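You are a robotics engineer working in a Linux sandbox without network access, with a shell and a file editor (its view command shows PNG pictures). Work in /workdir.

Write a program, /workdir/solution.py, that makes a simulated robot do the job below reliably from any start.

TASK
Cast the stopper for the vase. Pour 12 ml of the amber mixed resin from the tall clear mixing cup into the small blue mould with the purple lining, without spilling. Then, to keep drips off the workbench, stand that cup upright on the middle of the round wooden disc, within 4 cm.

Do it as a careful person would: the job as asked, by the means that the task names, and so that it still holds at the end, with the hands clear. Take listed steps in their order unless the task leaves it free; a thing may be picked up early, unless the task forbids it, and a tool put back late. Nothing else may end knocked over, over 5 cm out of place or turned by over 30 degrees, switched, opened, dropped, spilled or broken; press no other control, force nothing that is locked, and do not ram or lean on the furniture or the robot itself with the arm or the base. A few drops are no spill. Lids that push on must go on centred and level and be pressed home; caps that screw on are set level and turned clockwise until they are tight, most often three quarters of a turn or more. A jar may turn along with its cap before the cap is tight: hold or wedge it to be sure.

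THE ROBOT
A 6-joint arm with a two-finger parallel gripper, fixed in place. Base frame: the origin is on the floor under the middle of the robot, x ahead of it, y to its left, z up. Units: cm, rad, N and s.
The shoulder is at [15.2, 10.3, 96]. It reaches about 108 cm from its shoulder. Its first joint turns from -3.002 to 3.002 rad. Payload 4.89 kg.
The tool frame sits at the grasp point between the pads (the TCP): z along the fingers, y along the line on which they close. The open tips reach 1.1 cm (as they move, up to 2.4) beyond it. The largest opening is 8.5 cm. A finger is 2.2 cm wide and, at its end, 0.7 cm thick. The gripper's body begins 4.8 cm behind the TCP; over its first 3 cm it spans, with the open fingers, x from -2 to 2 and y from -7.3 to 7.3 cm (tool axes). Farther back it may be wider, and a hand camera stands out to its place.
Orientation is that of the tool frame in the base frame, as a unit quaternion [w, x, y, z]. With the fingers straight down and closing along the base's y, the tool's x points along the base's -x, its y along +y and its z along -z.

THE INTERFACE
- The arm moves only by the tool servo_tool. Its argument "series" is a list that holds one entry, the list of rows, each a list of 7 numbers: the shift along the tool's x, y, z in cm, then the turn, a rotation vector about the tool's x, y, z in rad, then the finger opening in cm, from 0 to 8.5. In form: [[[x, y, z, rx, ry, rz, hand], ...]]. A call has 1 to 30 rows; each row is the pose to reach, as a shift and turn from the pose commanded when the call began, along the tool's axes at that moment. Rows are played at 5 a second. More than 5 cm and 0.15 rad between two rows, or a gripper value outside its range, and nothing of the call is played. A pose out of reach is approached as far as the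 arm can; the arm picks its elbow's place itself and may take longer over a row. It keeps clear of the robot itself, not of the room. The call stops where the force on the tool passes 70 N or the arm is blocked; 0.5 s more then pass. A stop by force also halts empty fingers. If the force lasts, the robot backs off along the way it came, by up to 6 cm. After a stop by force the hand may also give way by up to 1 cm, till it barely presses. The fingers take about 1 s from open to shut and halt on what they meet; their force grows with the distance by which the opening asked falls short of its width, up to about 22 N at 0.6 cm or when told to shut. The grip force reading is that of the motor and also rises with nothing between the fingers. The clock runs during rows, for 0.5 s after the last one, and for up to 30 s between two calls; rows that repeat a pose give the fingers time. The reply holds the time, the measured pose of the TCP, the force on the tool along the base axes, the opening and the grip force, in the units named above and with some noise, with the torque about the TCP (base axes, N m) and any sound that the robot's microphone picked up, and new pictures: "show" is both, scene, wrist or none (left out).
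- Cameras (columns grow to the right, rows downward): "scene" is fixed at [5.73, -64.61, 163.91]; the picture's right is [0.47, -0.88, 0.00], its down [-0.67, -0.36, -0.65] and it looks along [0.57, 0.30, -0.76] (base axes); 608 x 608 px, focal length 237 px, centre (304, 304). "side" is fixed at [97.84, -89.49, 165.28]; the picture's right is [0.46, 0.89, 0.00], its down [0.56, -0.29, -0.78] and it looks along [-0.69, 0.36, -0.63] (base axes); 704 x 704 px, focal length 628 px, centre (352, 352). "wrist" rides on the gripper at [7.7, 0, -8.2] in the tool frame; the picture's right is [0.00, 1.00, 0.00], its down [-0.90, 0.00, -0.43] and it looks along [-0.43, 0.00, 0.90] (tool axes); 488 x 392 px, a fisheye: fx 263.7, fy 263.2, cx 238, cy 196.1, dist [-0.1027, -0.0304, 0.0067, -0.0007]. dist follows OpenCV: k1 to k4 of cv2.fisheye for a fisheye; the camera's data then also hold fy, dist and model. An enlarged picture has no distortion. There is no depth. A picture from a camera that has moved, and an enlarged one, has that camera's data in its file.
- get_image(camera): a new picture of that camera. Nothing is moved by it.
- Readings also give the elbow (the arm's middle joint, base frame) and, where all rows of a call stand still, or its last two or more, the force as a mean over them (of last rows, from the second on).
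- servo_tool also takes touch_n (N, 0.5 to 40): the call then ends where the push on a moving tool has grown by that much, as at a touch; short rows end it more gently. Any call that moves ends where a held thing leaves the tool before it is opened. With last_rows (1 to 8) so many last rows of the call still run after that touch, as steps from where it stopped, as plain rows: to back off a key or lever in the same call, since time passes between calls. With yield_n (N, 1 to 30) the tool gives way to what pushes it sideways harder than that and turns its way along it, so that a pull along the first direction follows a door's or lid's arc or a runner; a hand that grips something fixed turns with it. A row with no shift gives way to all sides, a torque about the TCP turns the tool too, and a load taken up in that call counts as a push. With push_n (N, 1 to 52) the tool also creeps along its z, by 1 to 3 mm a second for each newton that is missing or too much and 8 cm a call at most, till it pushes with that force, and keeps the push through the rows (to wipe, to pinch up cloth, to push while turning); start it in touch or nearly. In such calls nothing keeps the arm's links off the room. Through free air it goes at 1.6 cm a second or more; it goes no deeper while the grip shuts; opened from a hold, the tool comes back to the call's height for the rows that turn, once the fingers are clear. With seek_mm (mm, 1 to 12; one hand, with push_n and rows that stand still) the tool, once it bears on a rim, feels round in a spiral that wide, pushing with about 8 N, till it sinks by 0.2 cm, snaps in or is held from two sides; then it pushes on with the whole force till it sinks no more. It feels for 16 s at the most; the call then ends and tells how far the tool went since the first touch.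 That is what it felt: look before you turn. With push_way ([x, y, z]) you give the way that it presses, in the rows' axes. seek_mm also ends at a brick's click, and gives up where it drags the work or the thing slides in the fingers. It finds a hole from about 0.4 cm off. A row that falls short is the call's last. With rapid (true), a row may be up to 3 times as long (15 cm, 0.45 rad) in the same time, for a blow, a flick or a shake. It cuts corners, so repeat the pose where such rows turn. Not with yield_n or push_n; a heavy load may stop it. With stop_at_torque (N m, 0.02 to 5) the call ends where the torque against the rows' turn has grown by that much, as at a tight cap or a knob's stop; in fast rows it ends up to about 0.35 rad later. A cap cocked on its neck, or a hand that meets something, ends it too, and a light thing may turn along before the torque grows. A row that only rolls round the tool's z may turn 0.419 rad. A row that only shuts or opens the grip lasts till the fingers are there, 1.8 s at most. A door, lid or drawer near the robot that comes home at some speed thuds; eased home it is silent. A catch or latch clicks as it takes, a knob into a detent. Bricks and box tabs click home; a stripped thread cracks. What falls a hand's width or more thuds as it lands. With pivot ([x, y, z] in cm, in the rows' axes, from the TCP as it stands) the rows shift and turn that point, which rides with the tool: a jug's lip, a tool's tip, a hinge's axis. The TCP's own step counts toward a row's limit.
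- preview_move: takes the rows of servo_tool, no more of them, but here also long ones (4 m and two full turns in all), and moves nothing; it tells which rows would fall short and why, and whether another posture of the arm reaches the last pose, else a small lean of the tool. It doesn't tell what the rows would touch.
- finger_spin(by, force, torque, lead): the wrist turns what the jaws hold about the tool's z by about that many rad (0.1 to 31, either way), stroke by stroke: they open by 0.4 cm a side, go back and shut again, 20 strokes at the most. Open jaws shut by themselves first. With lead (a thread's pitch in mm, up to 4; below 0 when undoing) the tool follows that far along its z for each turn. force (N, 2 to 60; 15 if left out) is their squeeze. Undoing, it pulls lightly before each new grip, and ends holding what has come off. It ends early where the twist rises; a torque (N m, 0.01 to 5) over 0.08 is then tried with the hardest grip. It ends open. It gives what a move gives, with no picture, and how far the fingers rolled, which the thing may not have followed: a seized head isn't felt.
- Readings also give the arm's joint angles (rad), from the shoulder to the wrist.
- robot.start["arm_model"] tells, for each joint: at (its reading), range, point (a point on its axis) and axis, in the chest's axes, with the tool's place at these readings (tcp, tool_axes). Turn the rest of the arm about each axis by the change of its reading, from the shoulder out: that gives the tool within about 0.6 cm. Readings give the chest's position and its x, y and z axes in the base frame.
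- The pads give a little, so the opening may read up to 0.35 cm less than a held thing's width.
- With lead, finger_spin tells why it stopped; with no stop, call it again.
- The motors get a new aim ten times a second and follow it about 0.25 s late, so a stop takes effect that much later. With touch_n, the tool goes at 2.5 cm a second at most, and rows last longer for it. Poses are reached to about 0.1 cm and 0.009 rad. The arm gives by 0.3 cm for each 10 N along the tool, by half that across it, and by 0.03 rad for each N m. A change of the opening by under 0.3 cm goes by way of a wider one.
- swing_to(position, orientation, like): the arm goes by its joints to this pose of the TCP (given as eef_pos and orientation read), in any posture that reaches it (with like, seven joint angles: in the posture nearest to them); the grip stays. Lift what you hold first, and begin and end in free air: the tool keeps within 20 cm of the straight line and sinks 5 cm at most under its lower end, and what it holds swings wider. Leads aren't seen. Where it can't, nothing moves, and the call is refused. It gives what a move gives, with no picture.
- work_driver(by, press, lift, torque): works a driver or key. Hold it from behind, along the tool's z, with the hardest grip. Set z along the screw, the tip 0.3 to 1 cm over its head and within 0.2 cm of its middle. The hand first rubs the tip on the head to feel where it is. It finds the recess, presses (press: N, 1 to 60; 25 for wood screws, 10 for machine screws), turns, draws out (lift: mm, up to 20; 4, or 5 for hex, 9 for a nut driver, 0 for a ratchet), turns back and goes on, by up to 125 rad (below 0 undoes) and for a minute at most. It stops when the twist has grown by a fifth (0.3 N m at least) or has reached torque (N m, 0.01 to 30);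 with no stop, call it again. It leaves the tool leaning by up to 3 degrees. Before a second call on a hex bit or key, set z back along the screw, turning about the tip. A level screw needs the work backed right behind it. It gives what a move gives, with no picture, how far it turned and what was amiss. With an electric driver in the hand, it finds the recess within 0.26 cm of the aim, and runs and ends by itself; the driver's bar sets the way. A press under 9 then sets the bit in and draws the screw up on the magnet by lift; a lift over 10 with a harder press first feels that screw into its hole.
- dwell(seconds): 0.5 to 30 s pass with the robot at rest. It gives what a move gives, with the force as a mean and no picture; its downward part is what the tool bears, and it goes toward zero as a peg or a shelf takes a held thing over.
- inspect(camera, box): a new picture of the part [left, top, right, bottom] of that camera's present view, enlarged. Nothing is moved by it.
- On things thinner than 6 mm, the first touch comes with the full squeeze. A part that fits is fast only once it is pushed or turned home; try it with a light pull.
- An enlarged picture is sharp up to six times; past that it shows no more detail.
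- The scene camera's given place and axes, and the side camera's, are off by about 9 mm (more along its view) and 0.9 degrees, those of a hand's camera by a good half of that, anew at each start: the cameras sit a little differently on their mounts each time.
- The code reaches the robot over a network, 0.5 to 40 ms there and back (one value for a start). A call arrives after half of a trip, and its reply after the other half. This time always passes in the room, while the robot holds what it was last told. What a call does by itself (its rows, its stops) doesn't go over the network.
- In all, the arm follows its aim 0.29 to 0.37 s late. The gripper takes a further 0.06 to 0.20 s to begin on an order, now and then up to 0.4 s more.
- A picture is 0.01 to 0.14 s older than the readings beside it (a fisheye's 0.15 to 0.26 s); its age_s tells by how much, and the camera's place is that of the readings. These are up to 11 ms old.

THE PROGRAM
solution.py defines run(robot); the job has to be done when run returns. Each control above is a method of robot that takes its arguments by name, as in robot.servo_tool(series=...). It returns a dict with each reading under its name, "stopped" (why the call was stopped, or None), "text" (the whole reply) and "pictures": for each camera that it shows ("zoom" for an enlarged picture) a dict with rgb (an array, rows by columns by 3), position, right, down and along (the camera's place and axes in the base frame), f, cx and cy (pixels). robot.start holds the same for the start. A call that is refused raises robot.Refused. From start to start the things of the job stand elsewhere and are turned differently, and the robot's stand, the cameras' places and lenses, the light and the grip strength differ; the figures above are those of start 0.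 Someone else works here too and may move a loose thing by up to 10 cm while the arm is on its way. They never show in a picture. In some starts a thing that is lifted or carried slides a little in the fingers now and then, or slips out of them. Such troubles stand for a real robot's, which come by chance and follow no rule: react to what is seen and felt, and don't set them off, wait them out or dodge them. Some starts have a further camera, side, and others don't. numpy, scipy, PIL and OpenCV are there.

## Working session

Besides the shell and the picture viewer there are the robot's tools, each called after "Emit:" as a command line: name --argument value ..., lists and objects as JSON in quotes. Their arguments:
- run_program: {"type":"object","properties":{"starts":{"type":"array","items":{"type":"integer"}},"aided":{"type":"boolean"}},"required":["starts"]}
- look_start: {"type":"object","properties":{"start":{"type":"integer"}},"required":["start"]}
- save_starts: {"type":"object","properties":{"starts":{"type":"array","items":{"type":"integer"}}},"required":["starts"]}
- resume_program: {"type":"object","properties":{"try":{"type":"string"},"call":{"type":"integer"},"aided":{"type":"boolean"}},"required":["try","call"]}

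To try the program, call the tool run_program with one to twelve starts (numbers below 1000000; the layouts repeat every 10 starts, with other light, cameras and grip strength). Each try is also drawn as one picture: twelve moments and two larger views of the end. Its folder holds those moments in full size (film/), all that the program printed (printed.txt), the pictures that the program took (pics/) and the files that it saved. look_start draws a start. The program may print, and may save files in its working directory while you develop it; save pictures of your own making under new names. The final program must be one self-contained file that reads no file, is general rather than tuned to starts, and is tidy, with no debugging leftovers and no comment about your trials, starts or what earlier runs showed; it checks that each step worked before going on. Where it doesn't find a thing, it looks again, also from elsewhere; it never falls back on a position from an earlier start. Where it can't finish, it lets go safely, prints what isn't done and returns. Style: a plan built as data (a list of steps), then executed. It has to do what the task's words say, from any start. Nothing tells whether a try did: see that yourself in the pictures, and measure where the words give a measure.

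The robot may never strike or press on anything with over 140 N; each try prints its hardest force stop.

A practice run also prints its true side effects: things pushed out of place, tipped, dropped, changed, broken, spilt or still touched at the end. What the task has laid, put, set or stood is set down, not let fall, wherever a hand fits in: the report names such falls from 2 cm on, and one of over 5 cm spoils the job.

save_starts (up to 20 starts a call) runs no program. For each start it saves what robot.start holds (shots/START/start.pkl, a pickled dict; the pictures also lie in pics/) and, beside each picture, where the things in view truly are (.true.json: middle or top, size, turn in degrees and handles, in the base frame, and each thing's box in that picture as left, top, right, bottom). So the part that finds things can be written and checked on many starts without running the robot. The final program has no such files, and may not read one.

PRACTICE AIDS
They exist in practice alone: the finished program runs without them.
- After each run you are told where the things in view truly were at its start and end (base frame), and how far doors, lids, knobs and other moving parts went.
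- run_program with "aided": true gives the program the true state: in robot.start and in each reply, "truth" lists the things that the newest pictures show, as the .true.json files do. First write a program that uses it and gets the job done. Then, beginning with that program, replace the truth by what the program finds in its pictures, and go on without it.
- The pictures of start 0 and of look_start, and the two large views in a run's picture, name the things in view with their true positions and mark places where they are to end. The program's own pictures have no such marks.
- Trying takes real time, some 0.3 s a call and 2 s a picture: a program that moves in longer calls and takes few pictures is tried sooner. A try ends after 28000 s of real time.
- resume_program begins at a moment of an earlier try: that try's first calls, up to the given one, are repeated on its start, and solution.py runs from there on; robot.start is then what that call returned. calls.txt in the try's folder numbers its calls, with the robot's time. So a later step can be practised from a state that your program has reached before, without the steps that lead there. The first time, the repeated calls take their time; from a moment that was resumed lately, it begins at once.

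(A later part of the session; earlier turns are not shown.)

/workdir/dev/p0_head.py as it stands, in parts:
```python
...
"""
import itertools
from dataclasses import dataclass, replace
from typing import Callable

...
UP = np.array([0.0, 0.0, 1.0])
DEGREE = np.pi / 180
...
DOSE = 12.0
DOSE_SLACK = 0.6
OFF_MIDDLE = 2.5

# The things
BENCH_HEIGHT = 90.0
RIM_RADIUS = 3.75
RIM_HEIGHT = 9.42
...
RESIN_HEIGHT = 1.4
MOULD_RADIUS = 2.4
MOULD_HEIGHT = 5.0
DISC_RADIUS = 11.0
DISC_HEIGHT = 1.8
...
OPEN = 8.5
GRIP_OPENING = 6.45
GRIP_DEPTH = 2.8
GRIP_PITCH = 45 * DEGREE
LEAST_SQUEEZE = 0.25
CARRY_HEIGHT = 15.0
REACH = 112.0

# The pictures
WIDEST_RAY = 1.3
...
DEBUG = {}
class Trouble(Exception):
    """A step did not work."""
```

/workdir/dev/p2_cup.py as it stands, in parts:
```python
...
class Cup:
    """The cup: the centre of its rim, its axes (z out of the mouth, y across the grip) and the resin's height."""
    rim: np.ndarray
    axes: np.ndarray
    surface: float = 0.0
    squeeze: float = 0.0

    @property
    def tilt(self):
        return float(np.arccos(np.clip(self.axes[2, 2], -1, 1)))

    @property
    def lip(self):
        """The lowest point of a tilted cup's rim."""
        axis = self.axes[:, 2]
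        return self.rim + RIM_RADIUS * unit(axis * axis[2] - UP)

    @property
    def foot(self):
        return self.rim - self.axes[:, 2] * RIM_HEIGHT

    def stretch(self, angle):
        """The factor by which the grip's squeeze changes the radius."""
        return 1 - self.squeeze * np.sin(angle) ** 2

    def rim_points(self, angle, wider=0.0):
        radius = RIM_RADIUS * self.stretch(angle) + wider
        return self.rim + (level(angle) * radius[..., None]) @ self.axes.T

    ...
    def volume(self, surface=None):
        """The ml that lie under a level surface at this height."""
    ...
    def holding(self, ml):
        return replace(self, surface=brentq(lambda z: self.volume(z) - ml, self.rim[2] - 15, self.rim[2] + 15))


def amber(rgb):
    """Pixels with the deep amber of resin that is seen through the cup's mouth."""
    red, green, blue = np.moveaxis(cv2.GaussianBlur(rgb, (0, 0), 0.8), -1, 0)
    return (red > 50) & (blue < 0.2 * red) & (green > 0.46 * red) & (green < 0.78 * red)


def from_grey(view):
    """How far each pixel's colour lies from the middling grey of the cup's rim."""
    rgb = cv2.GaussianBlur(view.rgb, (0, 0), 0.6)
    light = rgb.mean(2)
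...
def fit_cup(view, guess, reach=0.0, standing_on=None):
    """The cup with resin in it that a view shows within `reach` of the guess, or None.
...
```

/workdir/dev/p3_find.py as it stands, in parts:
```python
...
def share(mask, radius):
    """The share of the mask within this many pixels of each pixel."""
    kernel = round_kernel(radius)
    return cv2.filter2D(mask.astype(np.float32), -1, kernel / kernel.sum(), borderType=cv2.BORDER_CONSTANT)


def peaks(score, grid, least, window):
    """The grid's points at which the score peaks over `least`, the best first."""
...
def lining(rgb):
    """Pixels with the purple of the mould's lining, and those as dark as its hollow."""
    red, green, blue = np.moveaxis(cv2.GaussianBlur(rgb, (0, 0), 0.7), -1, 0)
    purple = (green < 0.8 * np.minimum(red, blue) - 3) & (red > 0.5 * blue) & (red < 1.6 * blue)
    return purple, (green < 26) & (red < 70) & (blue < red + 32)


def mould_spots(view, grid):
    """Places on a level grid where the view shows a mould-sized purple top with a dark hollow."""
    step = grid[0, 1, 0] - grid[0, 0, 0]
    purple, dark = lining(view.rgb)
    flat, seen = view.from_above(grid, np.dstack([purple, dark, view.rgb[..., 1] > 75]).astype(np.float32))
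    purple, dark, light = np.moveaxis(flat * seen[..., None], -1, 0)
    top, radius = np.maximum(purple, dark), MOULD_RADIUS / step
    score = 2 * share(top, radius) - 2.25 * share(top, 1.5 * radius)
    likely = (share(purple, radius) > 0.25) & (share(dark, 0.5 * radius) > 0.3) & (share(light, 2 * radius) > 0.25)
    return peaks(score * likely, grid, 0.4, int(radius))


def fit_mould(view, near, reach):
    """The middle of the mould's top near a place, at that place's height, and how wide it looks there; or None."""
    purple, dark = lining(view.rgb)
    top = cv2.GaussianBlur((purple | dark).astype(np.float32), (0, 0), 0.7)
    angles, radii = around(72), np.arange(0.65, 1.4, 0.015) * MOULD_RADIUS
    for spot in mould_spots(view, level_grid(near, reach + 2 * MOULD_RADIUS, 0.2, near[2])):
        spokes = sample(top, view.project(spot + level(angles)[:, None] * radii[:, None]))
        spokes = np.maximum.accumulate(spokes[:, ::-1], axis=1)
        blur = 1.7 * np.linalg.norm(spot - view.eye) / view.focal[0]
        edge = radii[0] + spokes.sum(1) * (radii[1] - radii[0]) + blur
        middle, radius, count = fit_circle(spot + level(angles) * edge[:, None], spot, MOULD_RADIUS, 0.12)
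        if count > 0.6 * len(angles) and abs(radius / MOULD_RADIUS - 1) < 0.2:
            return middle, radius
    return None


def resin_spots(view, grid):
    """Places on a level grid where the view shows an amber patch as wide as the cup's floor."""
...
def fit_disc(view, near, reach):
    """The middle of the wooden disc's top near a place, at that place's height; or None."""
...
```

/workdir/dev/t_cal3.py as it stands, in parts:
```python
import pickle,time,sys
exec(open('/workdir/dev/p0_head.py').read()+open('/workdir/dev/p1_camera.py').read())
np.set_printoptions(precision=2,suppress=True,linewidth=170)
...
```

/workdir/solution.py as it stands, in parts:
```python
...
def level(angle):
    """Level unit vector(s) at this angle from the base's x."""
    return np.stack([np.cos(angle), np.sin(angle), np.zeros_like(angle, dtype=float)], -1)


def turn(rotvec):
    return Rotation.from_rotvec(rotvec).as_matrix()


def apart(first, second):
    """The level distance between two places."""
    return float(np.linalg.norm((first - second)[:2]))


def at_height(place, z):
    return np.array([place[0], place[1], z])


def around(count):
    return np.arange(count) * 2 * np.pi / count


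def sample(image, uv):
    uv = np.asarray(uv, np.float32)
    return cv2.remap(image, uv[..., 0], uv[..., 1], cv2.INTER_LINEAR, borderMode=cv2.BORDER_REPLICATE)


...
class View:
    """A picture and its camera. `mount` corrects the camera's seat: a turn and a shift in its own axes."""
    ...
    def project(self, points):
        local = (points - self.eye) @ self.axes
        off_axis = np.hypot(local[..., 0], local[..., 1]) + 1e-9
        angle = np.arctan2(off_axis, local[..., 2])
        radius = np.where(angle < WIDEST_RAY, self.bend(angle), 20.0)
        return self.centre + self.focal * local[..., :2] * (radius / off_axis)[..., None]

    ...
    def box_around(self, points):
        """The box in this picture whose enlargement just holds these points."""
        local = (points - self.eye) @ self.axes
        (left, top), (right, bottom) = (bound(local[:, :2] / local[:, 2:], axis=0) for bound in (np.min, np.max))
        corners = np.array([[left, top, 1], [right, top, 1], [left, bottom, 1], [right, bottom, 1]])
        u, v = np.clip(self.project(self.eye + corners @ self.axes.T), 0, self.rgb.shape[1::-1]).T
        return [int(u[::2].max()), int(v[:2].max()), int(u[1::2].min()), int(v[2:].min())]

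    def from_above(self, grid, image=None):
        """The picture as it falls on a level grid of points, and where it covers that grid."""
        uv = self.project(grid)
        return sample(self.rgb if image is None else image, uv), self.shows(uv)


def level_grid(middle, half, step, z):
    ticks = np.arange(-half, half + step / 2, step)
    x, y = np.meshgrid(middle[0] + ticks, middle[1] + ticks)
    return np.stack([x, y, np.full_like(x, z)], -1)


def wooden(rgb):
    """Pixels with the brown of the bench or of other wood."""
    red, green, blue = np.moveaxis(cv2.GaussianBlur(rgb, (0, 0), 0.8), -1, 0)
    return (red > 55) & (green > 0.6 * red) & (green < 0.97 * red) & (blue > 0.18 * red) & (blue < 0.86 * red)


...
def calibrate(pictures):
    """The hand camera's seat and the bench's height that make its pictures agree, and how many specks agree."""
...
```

View /workdir/pics/a.png

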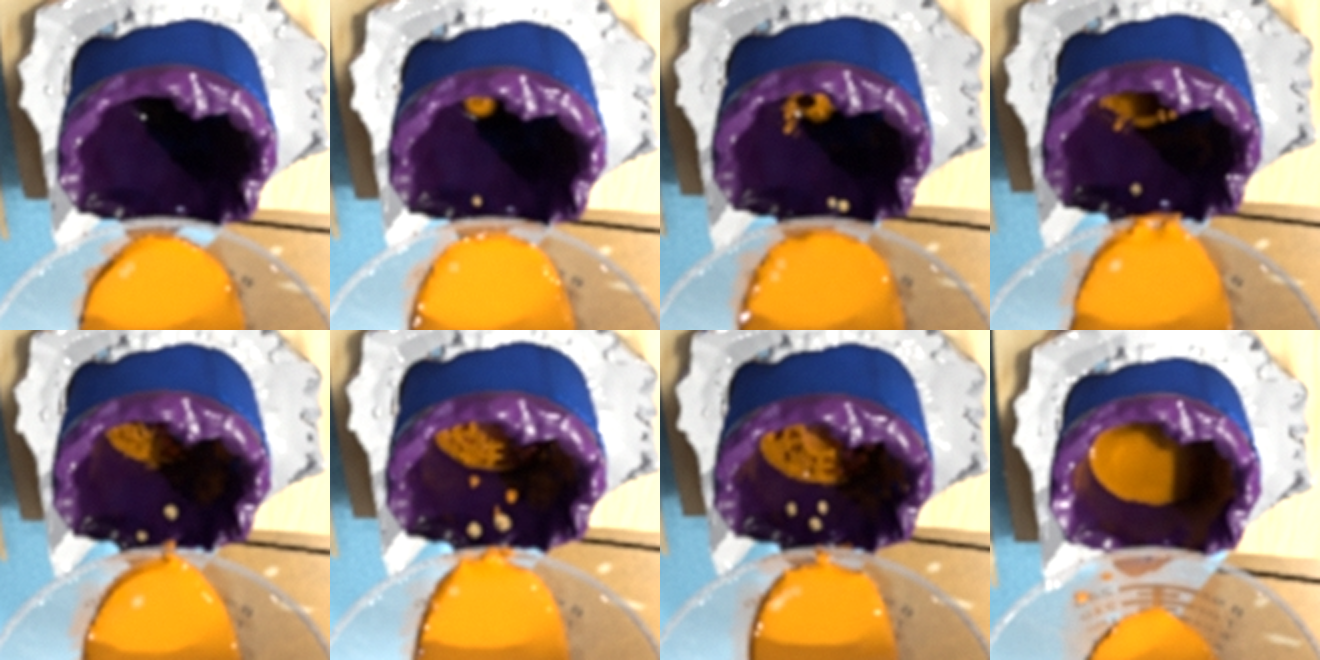

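```bash
cd /workdir && cat > dev/p4_arm.py <<'E'
# ---------------------------------------------------------------- the arm

def cup_axes(heading, tilt=0.0):
    """The axes of a cup that is tipped toward a heading."""
    return turn(UP * heading) @ turn([0, tilt, 0])


def tool_axes(heading, pitch):
    """The axes of a tool that points toward a heading, `pitch` below level, and closes on a level line."""
    return cup_axes(heading, pitch) @ np.array([[0.0, 0, 1], [0, -1, 0], [1, 0, 0]])


def angle_between(axes, other):
    return Rotation.from_matrix(axes.T @ other).magnitude()


class Arm:
    """Smooth moves in the base frame. A pose is a place and axes; a way gives a pose for each t from 0 to 1."""

    def __init__(self, robot):
        self.robot = robot
        self.opening = OPEN
        start = robot.start
        self.hub = np.add(start["chest position"], np.dot(start["arm_model"]["point"][0], start["chest axes"]))
        self.read(start)

    def read(self, reply):
        w, x, y, z = reply["orientation"]
        self.axes = Rotation.from_quat([x, y, z, w]).as_matrix()
        self.place = np.array(reply["eef_pos"], float)
        self.width = reply["width"]
        self.picture = reply.get("pictures", {}).get("wrist")

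    @property
    def heading(self):
        return float(np.arctan2(self.axes[0, 1], -self.axes[1, 1]))

    @property
    def squeeze(self):
        """How far something between the fingers keeps them from the opening asked."""
        return self.width - self.opening

    def bearing(self, place):
        return float(np.arctan2(place[1] - self.hub[1], place[0] - self.hub[0]))

    def rows(self, poses):
        return [[*((place - self.place) @ self.axes).tolist(),
                 *Rotation.from_matrix(self.axes.T @ axes).as_rotvec().tolist(), float(self.opening)]
                for place, axes in poses]

    def can_follow(self, poses):
        return "would fall short" not in self.robot.preview_move(series=[self.rows(poses)])

    def play(self, poses, rest=2, show="wrist", touch=None):
        """Goes through poses, one a row. Tells whether a touch ended the move; falling short is trouble."""
        options = {"touch_n": touch} if touch else {}
        reply = self.robot.servo_tool(series=[self.rows(poses + poses[-1:] * rest)], show=show, **options)
        self.read(reply)
        touched = bool(touch and reply["stopped"])
        if not touched and np.linalg.norm(self.place - poses[-1][0]) > 1.0:
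            raise Trouble(reply["stopped"] or "the arm fell short of its aim")
        return touched

    def glide(self, way, pace, turn_pace, show="wrist", **options):
        """Follows a way, easing in and out, at up to these cm and rad a row."""
        probes = [way(t) for t in np.linspace(0, 1, 11)]
        rows = 1 + 15 * max(max(np.linalg.norm(b[0] - a[0]) / pace, angle_between(a[1], b[1]) / turn_pace)
                            for a, b in zip(probes, probes[1:]))
        legs = int(np.ceil(rows / 25))
        ramp = np.linspace(0, 1, int(round(rows / legs)) + 1)[1:]
        return any(self.play([way((leg + t) / legs) for t in ramp ** 2 * (3 - 2 * ramp)],
                             show=show if leg == legs - 1 else "none", **options) for leg in range(legs))

    def move(self, place, axes=None, pivot=(0, 0, 0), pace=2.5, **options):
        """Goes to a pose so that the pivot, a point in the tool's frame, moves in a straight line."""
        first_axes, last_axes = self.axes, self.axes if axes is None else axes
        first, last = self.place + first_axes @ pivot, place + last_axes @ pivot
        twist = Rotation.from_matrix(last_axes @ first_axes.T).as_rotvec()

        def way(t):
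            now = turn(twist * t) @ first_axes
            return first + (last - first) * t - now @ pivot, now

        return self.glide(way, pace, 0.08, **options)

    def way_round(self, place, heading, pitch):
        """A way round the arm's first joint to a pose, on which the wrist keeps within its range."""
        def polar(place, heading, pitch):
            bearing = self.bearing(place)
            swing = (heading - bearing + 0.2) % (2 * np.pi) - 0.2
            return np.array([bearing, apart(place, self.hub), place[2], swing, pitch])

        fingers = self.axes[:, 2]
        first = polar(self.place, self.heading, np.arctan2(-fingers[2], fingers @ level(self.heading)))
        last = polar(place, heading, pitch)
        roll = Rotation.from_matrix(tool_axes(self.heading, first[4]).T @ self.axes).as_rotvec()

        def way(t):
            bearing, radius, z, swing, pitch = first + (last - first) * t
            return (at_height(self.hub + radius * level(bearing), z),
                    tool_axes(bearing + swing, pitch) @ turn(roll * (1 - t)))

        return way

    def rise_to(self, z):
        if self.place[2] < z - 1:
            self.move(at_height(self.place, z), show="none")

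    def set_fingers(self, opening):
        self.opening = opening
        self.play([(self.place, self.axes)])


E
cat > dev/p5_job.py <<'E'
# ---------------------------------------------------------------- the job

def lip_height(tilt):
    """How high over the mould the lip of a cup at this tilt keeps the cup's wall and foot clear."""
    return np.interp(tilt / DEGREE, [0, 35, 50, 60, 65], [19.5, 10, 7, 4, 1.9])


def trend(readings, ahead):
    """The value that the last few readings point to, so many readings ahead."""
    last = readings[-4:]
    return np.polyval(np.polyfit(np.arange(len(last)), last, 1), len(last) - 1 + ahead)


class Job:
    """What is known of the things, and the steps that work on them."""

    def __init__(self, robot):
        self.robot, self.arm = robot, Arm(robot)
        self.eye = (robot.start["pictures"]["wrist"]["position"] - self.arm.place) @ self.arm.axes
        self.mount, self.bench, self.trued = np.zeros(6), BENCH_HEIGHT, False
        self.pictures, self.amber_spots, self.mould_sights = [], [], []
        self.mould = None       # the middle of its top
        self.disc = None        # the middle of its top
        self.cup = None         # as it was last seen
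        self.held = None        # the cup in the tool's frame, while it is gripped
        self.home = None        # where it was picked up
        self.full = None        # its ml before any had run out
        self.poured = 0.0

    # ------------------------------------------------------------ choosing headings

    def pick_heading(self, place, poses_at, swing=0.0, crowding=lambda heading: 0.0):
        """The heading for work at a place that is easiest and least crowded, of those whose poses are in reach."""
        far = np.clip((apart(place, self.arm.hub) - 70) / 20, 0, 1)
        bearing = self.arm.bearing(place)
        easy = bearing + (50 * DEGREE + swing) * (1 - far) + 25 * DEGREE * far
        for heading in sorted(bearing + np.arange(10, 131, 10) * DEGREE, key=lambda h: abs(h - easy) + crowding(h)):
            if self.arm.can_follow(poses_at(heading)):
                return heading
        raise Trouble("a place is out of the arm's reach")

    def crowding(self, place):
        """A measure, by heading, of how much of the room that the hand needs round a cup no picture shows empty."""
        x, y, z = np.meshgrid(np.arange(-12, 2.1, 0.7), np.arange(-8.4, 8.5, 0.7), [7.0, 9.0, 11.3])
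        needed = (np.hypot(x, y) > 4.2) & (z > 1 - x) & (np.abs(y) < 6.5 + 0.4 * np.abs(x))
        hand = np.stack([x, y, z], -1)[needed][None]
        views = [View(picture, self.mount) for picture in self.pictures[-5:]]
        bare = [wooden(view.rgb).astype(np.float32) for view in views]

        def crowding(heading):
            points = at_height(place, self.bench) + hand @ cup_axes(heading).T
            sights = [view.from_above(points, wood) for view, wood in zip(views, bare)]
            empty = np.any([(wood > 0.5) & seen for wood, seen in sights], axis=0)
            return np.sqrt((~empty & (sum(seen for _, seen in sights) > 1)).sum()) / 2

        return crowding

    # ------------------------------------------------------------ looking

    def view(self):
        """What the hand's camera shows from where the arm stands."""
        return View(self.arm.picture or self.robot.get_image(camera="wrist")["pictures"]["wrist"], self.mount)

    def close_up(self):
        """An enlarged view of the cup."""
        box = self.view().box_around(self.cup.rim_points(around(24), wider=0.5))
        return View(self.robot.inspect(camera="wrist", box=box)["pictures"]["zoom"], self.mount)

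    def look_from(self, place, height, pitch, **preferences):
        """Takes the empty hand's camera to this height over the bench at a place, and looks."""
        def way(heading):
            spot = at_height(place, self.bench + height) - tool_axes(heading, pitch) @ self.eye
            return self.arm.way_round(spot, heading, pitch)

        self.arm.rise_to(self.bench + CLEAR_HEIGHT)
        heading = self.pick_heading(place, lambda h: list(map(way(h), np.linspace(0.1, 1, 10))), **preferences)
        self.arm.glide(way(heading), 4.0, 0.13)
        self.pictures.append(self.arm.picture)
        return self.view()

    def spots_in(self, view):
        """The places at which a view shows the mould, the disc and anything amber, as three lists."""
        def grid(height):
            return level_grid(self.arm.hub, REACH, 0.35, self.bench + height)

        disc = fit_disc(view, at_height(self.arm.hub, self.bench + DISC_HEIGHT), REACH)
        return (mould_spots(view, grid(MOULD_HEIGHT))[:1], [] if disc is None else [disc],
                resin_spots(view, grid(RESIN_HEIGHT))[:3])

    def surveys(self):
        """What the hand's camera shows from one place over the bench after another, the likeliest first."""
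        views = [View(picture) for picture in self.robot.start["pictures"].values()]
        grid = level_grid(self.arm.hub, REACH, 1.0, self.bench)
        bench = np.any([wooden(top) & seen for top, seen in (view.from_above(grid) for view in views)], axis=0)
        radius = np.linalg.norm((grid - self.arm.hub)[..., :2], axis=2)
        places = grid[(share(bench, 10) > 0.5) & (radius > 42) & (radius < 64)]
        moulds, discs, _ = (sum(kind, []) for kind in zip(*map(self.spots_in, views)))
        middle = np.mean((moulds[:1] or [self.arm.place]) * 2 + discs[:1], axis=0)
        while len(places):
            place = places[np.linalg.norm((places - middle)[:, :2], axis=1).argmin()]
            places = places[np.linalg.norm(places - place, axis=1) > 22]
            with suppress(Trouble):
                yield self.spots_in(self.look_from(place, 45, 65 * DEGREE, swing=-12 * DEGREE))

    def sight_mould(self, reach):
        """Adds what is in view to the estimate of the mould's top. Tells whether the mould is in view."""
        view = self.view()
        found = fit_mould(view, self.mould, reach)
        if found is None:
            return False
        if apart(found[0], self.mould) > 1.0:
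            self.mould_sights = []
        self.mould_sights.append((view.eye, *found))

        def misses(top):
            off = [(top[2] - self.bench - MOULD_HEIGHT) / 0.4]
            for eye, middle, radius in self.mould_sights:
                scale, blur = (top[2] - eye[2]) / (middle[2] - eye[2]), 0.007 * np.linalg.norm(middle - eye)
                off += [*(eye + (middle - eye) * scale - top)[:2] / blur, (radius * scale - MOULD_RADIUS) / blur]
            return off

        self.mould = least_squares(misses, found[0]).x
        return True

    def sight_disc(self, reach):
        """Takes the disc's place from what is in view. Tells whether the disc is in view."""
        found = fit_disc(self.view(), at_height(self.disc, self.bench + DISC_HEIGHT), reach)
        self.disc = self.disc if found is None else found
        return found is not None

    def sight_cup(self, near, reach):
        """Looks down on an upright cup with resin in it near a place. Tells whether one is in view."""
        view = self.view()
        for spot in resin_spots(view, level_grid(near, reach + 4, 0.25, self.support(near) + RESIN_HEIGHT))[:2]:
            guess = Cup(at_height(spot, self.support(spot) + RIM_HEIGHT), cup_axes(self.arm.heading), spot[2])
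            cup = fit_cup(view, guess, 1.5, standing_on=self.support(spot))
            if cup:
                self.cup = cup
                return True
        return False

    def support(self, place):
        """The height of what bears a cup that stands here."""
        return self.bench + DISC_HEIGHT * (apart(place, self.disc) < DISC_RADIUS)

    # ------------------------------------------------------------ the cup in the hand

    def note_seat(self):
        arm = self.arm
        self.held = replace(self.cup, rim=(self.cup.rim - arm.place) @ arm.axes, axes=arm.axes.T @ self.cup.axes)

    def watch_cup(self):
        """Takes up any slack in the grip, and sees how the cup sits in the fingers now and what it holds."""
        arm = self.arm
        while arm.squeeze < LEAST_SQUEEZE and arm.opening > GRIP_OPENING - 1:
            arm.set_fingers(arm.opening - 0.31)
        guess = replace(self.held, rim=arm.place + arm.axes @ self.held.rim, axes=arm.axes @ self.held.axes)
        guess, view = guess.holding(self.cup.volume()), self.view()
        cup = fit_cup(view, guess, 1.8) or fit_cup(view, guess) or fit_cup(view, guess, 3.5)
        if cup is None or arm.squeeze < LEAST_SQUEEZE:
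            raise Trouble("the cup is not seen and felt in the fingers")
        self.cup = cup
        self.note_seat()

    def seated_well(self):
        """Whether the fingers still hold the cup across its middle, far enough under its rim to pour."""
        ahead, _, height = -self.held.rim @ self.held.axes
        lean = np.arccos(min(self.held.axes[:, 2] @ tool_axes(0, GRIP_PITCH)[2], 1))
        return abs(ahead) < 1.5 and 1.3 < -height < 4.8 and lean < 16 * DEGREE

    def upright(self, foot, heading):
        """The tool's pose that has the cup upright with its foot at a place."""
        axes = cup_axes(heading) @ self.held.axes.T
        return foot - axes @ self.held.foot, axes

    def tipped(self, heading, tilt):
        """The tool's pose that has the cup at a tilt with its lip over the mould."""
        axes = cup_axes(heading, tilt) @ self.held.axes.T
        return self.mould + lip_height(tilt) * UP - LIP_SHORT * level(heading) - axes @ self.held.lip, axes

    def carry(self, pose, **options):
        self.arm.move(*pose, pivot=self.held.lip, **options)
        self.watch_cup()

    def approach(self, place, heading, sight):
        """Carries the cup to places short of a thing, till `sight` finds that thing beyond the cup."""
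        for offset in ([-17, 0, 0], [-24, 0, 8], [-8, 18, 8], [-8, -18, 8]):
            pose = self.upright(at_height(place, self.bench + CARRY_HEIGHT) + cup_axes(heading) @ offset, heading)
            if self.arm.can_follow([pose]):
                self.carry(pose)
                if sight(16):
                    return
        raise Trouble("the place for the cup is not to be seen")

    def tip(self, heading, tilt, **options):
        """Tips the cup over the mould, and sees that the mould is under its lip and the grip fit for pouring."""
        self.carry(self.tipped(heading, tilt), **options)
        if not self.sight_mould(12) or apart(self.cup.lip, self.mould) > 2.5:
            raise Trouble("the mould is not under the cup's lip")
        if not self.seated_well():
            raise Trouble("the cup has slid too far in the fingers")

    def gauge(self, heading):
        """Measures what has been poured, with the resin at rest and well back from the lip."""
        for _ in range(3):
            self.tip(heading, GAUGE_TILT, rest=5)
            cup = fit_cup(self.close_up(), self.cup)
            if cup and abs(cup.tilt - GAUGE_TILT) < 2.5 * DEGREE and abs(cup.volume() - self.cup.volume()) < 2.5:
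                self.cup, self.full = cup, self.full or cup.volume()
                self.poured = self.full - cup.volume()
                self.note_seat()
                return
        raise Trouble("the resin in the cup cannot be measured")

    def trickle(self, heading, wanted):
        """Tips the cup little by little, till about `wanted` ml have run out or the cup or the mould shifts."""
        arm, lip, seat, readings = self.arm, self.held.lip, self.held, []

        def nudge(degrees, **options):
            axes = turn(level(heading + np.pi / 2) * degrees * DEGREE) @ arm.axes
            spout = self.mould + lip_height(self.cup.tilt + degrees * DEGREE) * UP - LIP_SHORT * level(heading)
            arm.move(spout - axes @ self.held.lip, axes, lip, **options)

        self.carry(self.tipped(heading, self.cup.brimming_tilt() - 2 * DEGREE))
        before, running = self.cup.volume(), False
        for _ in range(70):
            readings.append(self.cup.volume())
            running = running or self.cup.head > RUNNING_HEAD
            before = before if running else np.median(readings[-4:])
            DEBUG.get('note', print)('  run' if running else '  dry', before)
            enough = running and len(readings) > 2 and before - trend(readings, 0.5) > wanted + RUNNING_SAG
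            if enough or slid(seat, self.held) or not lined(self.view(), self.mould):
                break
            nudge(np.interp(self.cup.head, [-0.5, -0.15, 0.24, 0.32, 1.0], [1.5, 0.25, 0.25, 0.0, -4.5]))
            self.watch_cup()
        nudge(-8, rest=5, show="none")

    def set_down(self, place):
        """Lowers the cup till it stands on a place just under it, lets go and lifts the hand off it."""
        arm = self.arm
        for _ in range(3):
            touched = arm.move(*self.upright(place - 1.2 * UP, arm.heading), pace=0.3, touch=2.5, show="none")
            if touched and (arm.place + arm.axes @ self.held.foot)[2] < place[2] + 0.6:
                self.let_go()
                return
            arm.move(*self.upright(place + 1.5 * UP, arm.heading))
            self.watch_cup()
        raise Trouble("the cup did not come to stand")

    def let_go(self):
        arm = self.arm
        arm.set_fingers(OPEN)
        self.amber_spots.insert(0, at_height(arm.place, self.bench + RESIN_HEIGHT))
        self.held = self.cup = None
        if self.sight_cup(arm.place, 3):
            aside = np.clip((self.cup.rim - arm.place) @ arm.axes[:, 1], -0.6, 0.6)
            arm.move(arm.place + aside * arm.axes[:, 1], show="none")
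        arm.move(arm.place + 8 * UP, pace=1.5)

    def recover(self, for_good=False):
        """Rights and lifts a held cup, sets it down if it needs a new grip or the job ends, and clears the hand."""
        arm = self.arm
        if self.held and arm.squeeze < 0.1:
            self.let_go()
        if self.held:
            lip, axes = arm.place + arm.axes @ self.held.lip, cup_axes(arm.heading) @ self.held.axes.T
            arm.move(at_height(lip, self.bench + CARRY_HEIGHT + RIM_HEIGHT) - axes @ self.held.lip, axes, self.held.lip)
            if for_good or not self.seated_well():
                place = self.disc if self.poured > 0.5 else self.home
                self.lower_over(place, self.heading_to_stand(place))
                self.set_down(place)
        arm.rise_to(self.bench + CLEAR_HEIGHT)

    def heading_to_stand(self, place):
        above = at_height(place, self.bench + CARRY_HEIGHT)
        return self.pick_heading(place, lambda h: [self.upright(above, h), self.upright(place - 1.2 * UP, h)],
                                 crowding=self.crowding(place))

    def lower_over(self, place, heading):
        self.carry(self.upright(at_height(place, self.bench + CARRY_HEIGHT), heading))
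        self.carry(self.upright(place + 1.5 * UP, heading), pace=2.0)

    # ------------------------------------------------------------ the steps

    def find_mould_and_disc(self):
        for moulds, discs, ambers in self.surveys():
            self.amber_spots += ambers
            self.disc = (discs + [self.disc])[0]
            if moulds and not self.mould_sights:
                self.mould = moulds[0]
                self.look_from(self.mould, 29, 75 * DEGREE, swing=40 * DEGREE)
                self.sight_mould(14)
            if self.mould_sights and self.disc is not None:
                return

    def find_cup(self):
        """Looks straight down on amber spots in turn, till one of them proves to be the cup."""
        tried = []
        for spots in itertools.chain([self.amber_spots[:3]], (ambers for _, _, ambers in self.surveys())):
            while spots := [spot for spot in spots if all(apart(spot, other) > 3 for other in tried)]:
                tried.append(spots[0])
                with suppress(Trouble):
                    view = self.look_from(spots[0], 32, 80 * DEGREE, swing=62 * DEGREE)
                    if self.sight_cup(spots[0], 12):
                        return
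                    spots = resin_spots(view, level_grid(spots[0], 18, 0.3, self.bench + RESIN_HEIGHT))[:1] + spots

    def true_camera(self):
        self.look_from(self.cup.rim, HOVER_HEIGHT, GRIP_PITCH, crowding=self.crowding(self.cup.rim))
        mount, bench, agreeing = calibrate(self.pictures[-4:])
        if agreeing < 30:
            self.cup = None
            raise Trouble("the pictures of the bench do not agree")
        self.mount, self.bench, self.trued = mount, bench, True

    def pick_up(self):
        """Comes down round the cup in stages, with a look at each, grips it lightly and lifts it."""
        arm, self.amber_spots = self.arm, [self.cup.foot] + self.amber_spots
        if apart(self.cup.rim, arm.place) > 1.5 or angle_between(arm.axes, tool_axes(arm.heading, GRIP_PITCH)) > 0.05:
            self.look_from(self.cup.rim, HOVER_HEIGHT, GRIP_PITCH, crowding=self.crowding(self.cup.rim))
        grasp = self.cup.rim - GRIP_DEPTH * UP
        heading = self.pick_heading(grasp, lambda h: [(grasp + z * UP, tool_axes(h, GRIP_PITCH)) for z in (15, 0)],
                                    crowding=self.crowding(grasp))
        axes = tool_axes(heading, GRIP_PITCH)
        if angle_between(arm.axes, axes) > 0.05:
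            arm.move(arm.place, axes)
        for height, leeway, touch in ((5.5, 2.0, None), (0.0, 1.0, 4.0), (0.0, 0.8, None)):
            self.cup = None
            if not self.sight_cup(arm.place, 12) or apart(self.cup.rim, arm.place) > leeway:
                raise Trouble("the cup is not where it was")
            grasp = self.cup.rim - GRIP_DEPTH * UP
            if touch and apart(grasp, arm.place) > 0.2:
                arm.move(at_height(grasp, arm.place[2]), show="none")
            if arm.move(grasp + height * UP, axes, pace=2.0, touch=touch):
                raise Trouble("the fingers met something on their way round the cup")
        self.home = self.cup.foot
        self.note_seat()
        arm.set_fingers(GRIP_OPENING)
        self.watch_cup()
        self.carry((arm.place + 1.2 * UP, axes))
        self.carry((grasp + CARRY_HEIGHT * UP, axes))

    def pour(self):
        def heading_to_pour():
            tilts = np.array([0, 35, 50, 65, 82]) * DEGREE
            return self.pick_heading(self.mould, lambda h: [self.tipped(h, tilt) for tilt in tilts])

        self.approach(self.mould, heading_to_pour(), self.sight_mould)
        self.mould_sights, heading = self.mould_sights[-1:], heading_to_pour()
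        self.carry(self.tipped(heading, 0))
        self.tip(heading, 35 * DEGREE)
        self.gauge(heading)
        for _ in range(6):
            DEBUG.get('note', print)('gauge', self.poured, self.mould)
            if self.dosed():
                break
            self.tip(heading, self.cup.brimming_tilt() - 9 * DEGREE)
            self.trickle(heading, DOSE - self.poured)
            self.gauge(heading)
        self.carry(self.tipped(heading, 0))

    def stand_on_disc(self):
        self.approach(self.disc, self.heading_to_stand(self.disc), self.sight_disc)
        heading = self.heading_to_stand(self.disc)
        self.lower_over(self.disc, heading)
        if not self.sight_disc(12) or apart(self.cup.foot, self.disc) > 1.5:
            raise Trouble("the disc is not under the cup")
        self.set_down(at_height(self.cup.foot, self.disc[2]))
        if self.sight_cup(self.disc, 6):
            self.cup = fit_cup(self.close_up(), self.cup, standing_on=self.disc[2]) or self.cup
        self.arm.move(self.arm.place + 9 * UP - 14 * level(heading))
        self.sight_disc(12)

    def dosed(self):
        return self.poured > DOSE - DOSE_SLACK

    def finished(self):
        return bool(self.dosed() and self.cup and not self.held and apart(self.cup.foot, self.disc) < OFF_MIDDLE)


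# ---------------------------------------------------------------- the plan

@dataclass
class Step:
    words: str
    act: Callable[[Job], None]
    holds: Callable[[Job], bool]


PLAN = [
    Step("find the mould and the disc", Job.find_mould_and_disc, lambda job: job.mould_sights and job.disc is not None),
    Step("find the cup with the resin", Job.find_cup, lambda job: job.cup),
    Step("true up the hand's camera", Job.true_camera, lambda job: job.trued),
    Step("pick up the cup", Job.pick_up, lambda job: job.held or job.finished()),
    Step("pour 12 ml into the mould", Job.pour, Job.dosed),
    Step("stand the cup on the middle of the disc", Job.stand_on_disc, Job.finished),
]


def run(robot):
    """Does the first step of the plan that doesn't hold, till all hold or there has been too much trouble."""
    job, troubles = Job(robot), 0
    while (left := [step for step in PLAN if not step.holds(job)]) and troubles < MOST_TROUBLES:
        try:
            left[0].act(job)
            DEBUG.get('note', print)(left[0].words)
            if not left[0].holds(job):
                raise Trouble("its check failed")
        except (Trouble, robot.Refused) as trouble:
            print(f"Trouble with '{left[0].words}': {trouble}")
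            DEBUG.get('note', print)('TROUBLE', trouble)
            troubles += 1
            with suppress(Trouble, robot.Refused):
                job.recover(for_good=troubles == MOST_TROUBLES)
    if left:
        print("Not done: " + "; ".join(step.words for step in left))
    else:
        print(f"Poured {job.poured:.1f} ml; the cup stands {apart(job.cup.foot, job.disc):.1f} cm from the disc's middle.")
E
python3 - <<'E'
s=open('/workdir/dev/p0_head.py').read()
s=s.replace("import itertools\n","import itertools\nfrom contextlib import suppress\n")
s=s.replace("DOSE_SLACK = 0.6\nOFF_MIDDLE = 2.5\n","DOSE_SLACK = 0.8\nOFF_MIDDLE = 2.5\nMOST_TROUBLES = 8\n")
s=s.replace("CARRY_HEIGHT = 15.0\n","CARRY_HEIGHT = 15.0\nCLEAR_HEIGHT = 19.0\nHOVER_HEIGHT = 30.0\n")
s=s.replace("# The pictures","# The pour\nGAUGE_TILT = 50 * DEGREE\nLIP_SHORT = 0.2\nRUNNING_HEAD = 0.1\nRUNNING_SAG = 0.4\n\n# The pictures")
open('/workdir/dev/p0_head.py','w').write(s)
s=open('/workdir/dev/p2_cup.py').read()
i=s.index("    @property\n    def lip"); j=s.index("    @property\n    def foot")
s=s[:i]+'''    @property
    def lip(self):
        """The point of the rim over which the cup pours."""
        return self.rim + self.axes[:, 0] * RIM_RADIUS

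    @property
    def head(self):
        """How high the resin stands over the rim's lowest point."""
        return self.surface - self.rim[2] + RIM_RADIUS * np.sin(self.tilt)

'''+s[j:]
s=s.replace('''self.rim[2] - 15, self.rim[2] + 15))
''','''self.rim[2] - 15, self.rim[2] + 15))

    def brimming_tilt(self):
        """The tilt at which the resin reaches the lip."""
        ml = self.volume()
        return brentq(lambda tilt: replace(self, axes=turn([0, tilt, 0])).holding(ml).head, 0.1, 1.55)


def slid(cup, other):
    """Whether two seats of the cup in the fingers differ by more than its creep and the pictures' doubt."""
    return np.linalg.norm(cup.rim - other.rim) > 0.3 or np.linalg.norm(cup.foot - other.foot) > 0.65
''')
open('/workdir/dev/p2_cup.py','w').write(s)
s=open('/workdir/dev/p3_find.py').read()
i=s.index("def mould_spots"); j=s.index("def fit_mould")
s=s[:i]+'''def lined(view, top):
    """Whether the view shows the lining's purple round this middle."""
    ring = top + level(around(36))[None] * 0.87 * MOULD_RADIUS
    return sample(lining(view.rgb)[0].astype(np.float32), view.project(ring)).mean() > 0.4


def mould_spots(view, grid):
    """Places on a level grid where the view shows a mould-sized purple top round a dark or amber hollow."""
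    radius = MOULD_RADIUS / (grid[0, 1, 0] - grid[0, 0, 0])
    masks = np.dstack([*lining(view.rgb), amber(view.rgb), view.rgb[..., 1] > 75])
    flat, seen = view.from_above(grid, masks.astype(np.float32))
    purple, dark, resin, light = np.moveaxis(flat * seen[..., None], -1, 0)
    top = np.maximum.reduce([purple, dark, resin])
    score = 2 * share(top, radius) - 2.25 * share(top, 1.5 * radius)
    likely = (share(purple, radius) > 0.2) & (share(dark + resin, radius / 2) > 0.3) & (share(light, 2 * radius) > 0.25)
    return peaks(score * likely, grid, 0.4, int(radius))


'''+s[j:]
open('/workdir/dev/p3_find.py','w').write(s)
E
cat > dev/hook.py <<'E'


import pickle
class Logged:
    def __init__(s, robot):
        s.r = robot; s.start = robot.start; s.Refused = robot.Refused; s.log = [('start', '', {}, robot.start)]; s.tag = ''; s.clock = 0
    def __getattr__(s, name):
        def call(**kw):
            o = getattr(s.r, name)(**kw); s.log.append((name, s.tag, kw, o)); s.clock = o.get('clock', s.clock); return o
        return call
_run, _init = run, Job.__init__
def run(robot):
    R = Logged(robot); F = open('log.txt', 'w'); cups = []; J = []
    np.set_printoptions(precision=2, suppress=True)
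    Job.__init__ = lambda s, r: (J.append(s), _init(s, r))[1]
    def note(tag, *more):
        job = J[0]; c = job.cup; cups.append((tag, len(R.log) - 1, c and dict(c.__dict__)))
        print(tag, '#%d' % (len(R.log) - 1), R.clock, job.arm.width, 'tilt %.2f V %.2f head %.3f' % (c.tilt / DEGREE, c.volume(), c.head) if c else '',
              'arm %.2f' % (np.arctan2(-job.arm.axes[2, 2], job.arm.axes[2, 0]) / DEGREE - 45),
              job.held.rim if job.held else c.rim if c else '', *[np.round(m, 2) if not isinstance(m, Exception) else m for m in more], file=F, flush=True)
    DEBUG['note'] = note
    try:
        _run(R)
    finally:
        pickle.dump(dict(log=R.log, cups=cups, mount=J[0].mount, bench=J[0].bench, mould=J[0].mould), open('log.pkl', 'wb'))
E
cat > dev/build.sh <<'E'
cd /workdir
if [ "$1" = final ]; then cat dev/p[0-5]_*.py | grep -v DEBUG > solution.py; else cat dev/p[0-5]_*.py dev/hook.py $1 > solution.py; fi
python3 -c "import solution" && rm -rf __pycache__; wc -l solution.py
E
sh dev/build.sh; df -h /workdir | tail -1
```

```text
1091 solution.py
/dev/vda        252G  1.9G   80G   3% /
```

Emit:
run_program --starts '[22,24]' --aided true

```text
start 22: the program ran to its end; ended at 263 s after 139 calls; force stops 0; side effects: none; picture: runs/011_start22/film.png
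truly, at the start (base frame, cm): mixing cup middle [73.1, 29.3, 94.7], turned -40.0 degrees; silicone mould middle [44.7, 45.4, 93.1], turned 90.0 degrees; round table top middle [98.7, 12.0, 90.9], turned 144.0 degrees; bottle cap middle [62.4, 4.6, 101.5], turned 130.0 degrees; bottle cap middle [67.8, 0.7, 101.5], turned 130.0 degrees; screwdriver middle [44.9, 6.4, 91.5], turned 50.0 degrees; sheathing tape middle [49.8, -14.9, 93.0], turned 148.0 degrees; hardener bottle middle [62.4, 4.6, 96.0], turned 130.0 degrees; resin bottle middle [67.8, 0.7, 96.0], turned 130.0 degrees; masking tape middle [42.0, 16.8, 91.7], turned 100.0 degrees; stirring stick middle [82.0, 2.0, 90.1], turned 90.0 degrees
truly, at the end (base frame, cm): mixing cup middle [98.7, 12.0, 96.5], turned -80.0 degrees; silicone mould middle [44.7, 45.4, 93.1], turned 90.0 degrees; round table top middle [98.7, 12.0, 90.9], turned 144.0 degrees; stirring stick middle [82.0, 2.0, 90.1], turned 90.0 degrees; bottle cap middle [67.8, 0.7, 101.5], turned 130.0 degrees; resin bottle middle [67.8, 0.7, 96.0], turned 130.0 degrees; bottle cap middle [62.4, 4.6, 101.5], turned 130.0 degrees; hardener bottle middle [62.4, 4.6, 96.0], turned 130.0 degrees; putty plug middle [82.0, 49.5, 100.7], turned 90.0 degrees; mixing cup middle [92.0, -29.0, 94.7], turned 130.0 degrees; vase middle [82.0, 49.5, 96.0], turned 90.0 degrees
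truly, parts that move: resin box lid turns from 0 (shut) to 170 (open) degrees: 36.5 at the start, 36.5 to 36.5 on the way, 36.5 at the end
Trouble with 'stand the cup on the middle of the disc': the disc is not under the cup
Trouble with 'stand the cup on the middle of the disc': the disc is not under the cup
Trouble with 'stand the cup on the middle of the disc': the disc is not under the cup
Trouble with 'stand the cup on the middle of the disc': the disc is not under the cup
Trouble with 'stand the cup on the middle of the disc': the disc is not under the cup
Trouble with 'stand the cup on the middle of the disc': the disc is not under the cup
Trouble with 'stand the cup on the middle of the disc': the disc is not under the cup
Trouble with 'stand the cup on the middle of the disc': the disc is not under the cup
Not done: find the cup with the resin; pick up the cup; stand the cup on the middle of the disc

start 24: the program ran to its end; ended at 227 s after 129 calls; force stops 0; side effects: mixing cup is still touched; picture: runs/011_start24/film.png
truly, at the start (base frame, cm): mixing cup middle [21.7, -59.2, 94.7], turned -106.0 degrees; silicone mould middle [45.3, -39.8, 93.1], turned 0.0 degrees; round table top middle [26.9, -80.5, 90.9], turned -54.0 degrees; bottle cap middle [0.6, -62.8, 101.5], turned 40.0 degrees; mixing cup middle [-29.0, -87.0, 94.7], turned 40.0 degrees; resin bottle middle [0.6, -62.8, 96.0], turned 40.0 degrees; bottle cap middle [4.5, -57.4, 101.5], turned 40.0 degrees; stirring stick middle [2.0, -77.0, 90.1], turned 0.0 degrees; mixing cup middle [-40.0, -82.0, 94.7], turned 70.0 degrees; hardener bottle middle [4.5, -57.4, 96.0], turned 40.0 degrees; sheathing tape middle [-14.9, -44.8, 93.0], turned 58.0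 degrees; putty scrap middle [10.0, -62.9, 90.1], turned 0.0 degrees; pot lid middle [-44.0, -55.0, 95.9], turned 0.0 degrees; stick tin middle [-50.0, -72.0, 93.4], turned 0.0 degrees; bead pot middle [-44.0, -55.0, 93.1], turned 0.0 degrees
truly, at the end (base frame, cm): mixing cup middle [26.8, -80.7, 106.8], turned -124.0 degrees; silicone mould middle [45.3, -39.7, 93.1], turned 0.0 degrees; round table top middle [26.9, -80.5, 90.9], turned -54.0 degrees; putty plug middle [49.5, -77.1, 100.7], turned 0.0 degrees; vase middle [49.5, -77.1, 96.0], turned 0.0 degrees; putty scrap middle [10.0, -62.9, 90.1], turned 0.0 degrees; stirring stick middle [2.0, -77.0, 90.1], turned 0.0 degrees; bottle cap middle [0.6, -62.8, 101.5], turned 40.0 degrees; measuring cup middle [41.4, -57.5, 91.6], turned 20.0 degrees; bottle cap middle [4.6, -57.4, 101.5], turned 40.0 degrees; resin bottle middle [0.6, -62.8, 96.0], turned 40.0 degrees; hardener bottle middle [4.6, -57.4, 96.0], turned 40.0 degrees; measuring cup middle [48.2, -56.9, 91.6], turned 150.0 degrees
truly, parts that move: resin box lid turns from 0 (shut) to 170 (open) degrees: 36.5 at the start, 36.5 to 36.5 on the way, 36.5 at the end
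Trouble with 'stand the cup on the middle of the disc': the disc is not under the cup
Trouble with 'stand the cup on the middle of the disc': the disc is not under the cup
Trouble with 'stand the cup on the middle of the disc': stopped in row 11: the arm was blocked (forearm on something outside); the commanded pose is now the measured one
Trouble with 'stand the cup on the middle of the disc': stopped in row 10: the arm was blocked (forearm on something outside); the commanded pose is now the measured one
Trouble with 'stand the cup on the middle of the disc': stopped in row 10: the arm was blocked (forearm on something outside); the commanded pose is now the measured one
Trouble with 'stand the cup on the middle of the disc': stopped in row 9: the arm was blocked (forearm on something outside); the commanded pose is now the measured one
Trouble with 'stand the cup on the middle of the disc': stopped in row 9: the arm was blocked (forearm on something outside); the commanded pose is now the measured one
Trouble with 'stand the cup on the middle of the disc': stopped in row 7: the arm was blocked (forearm on something outside); the commanded pose is now the measured one
Not done: stand the cup on the middle of the disc
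```

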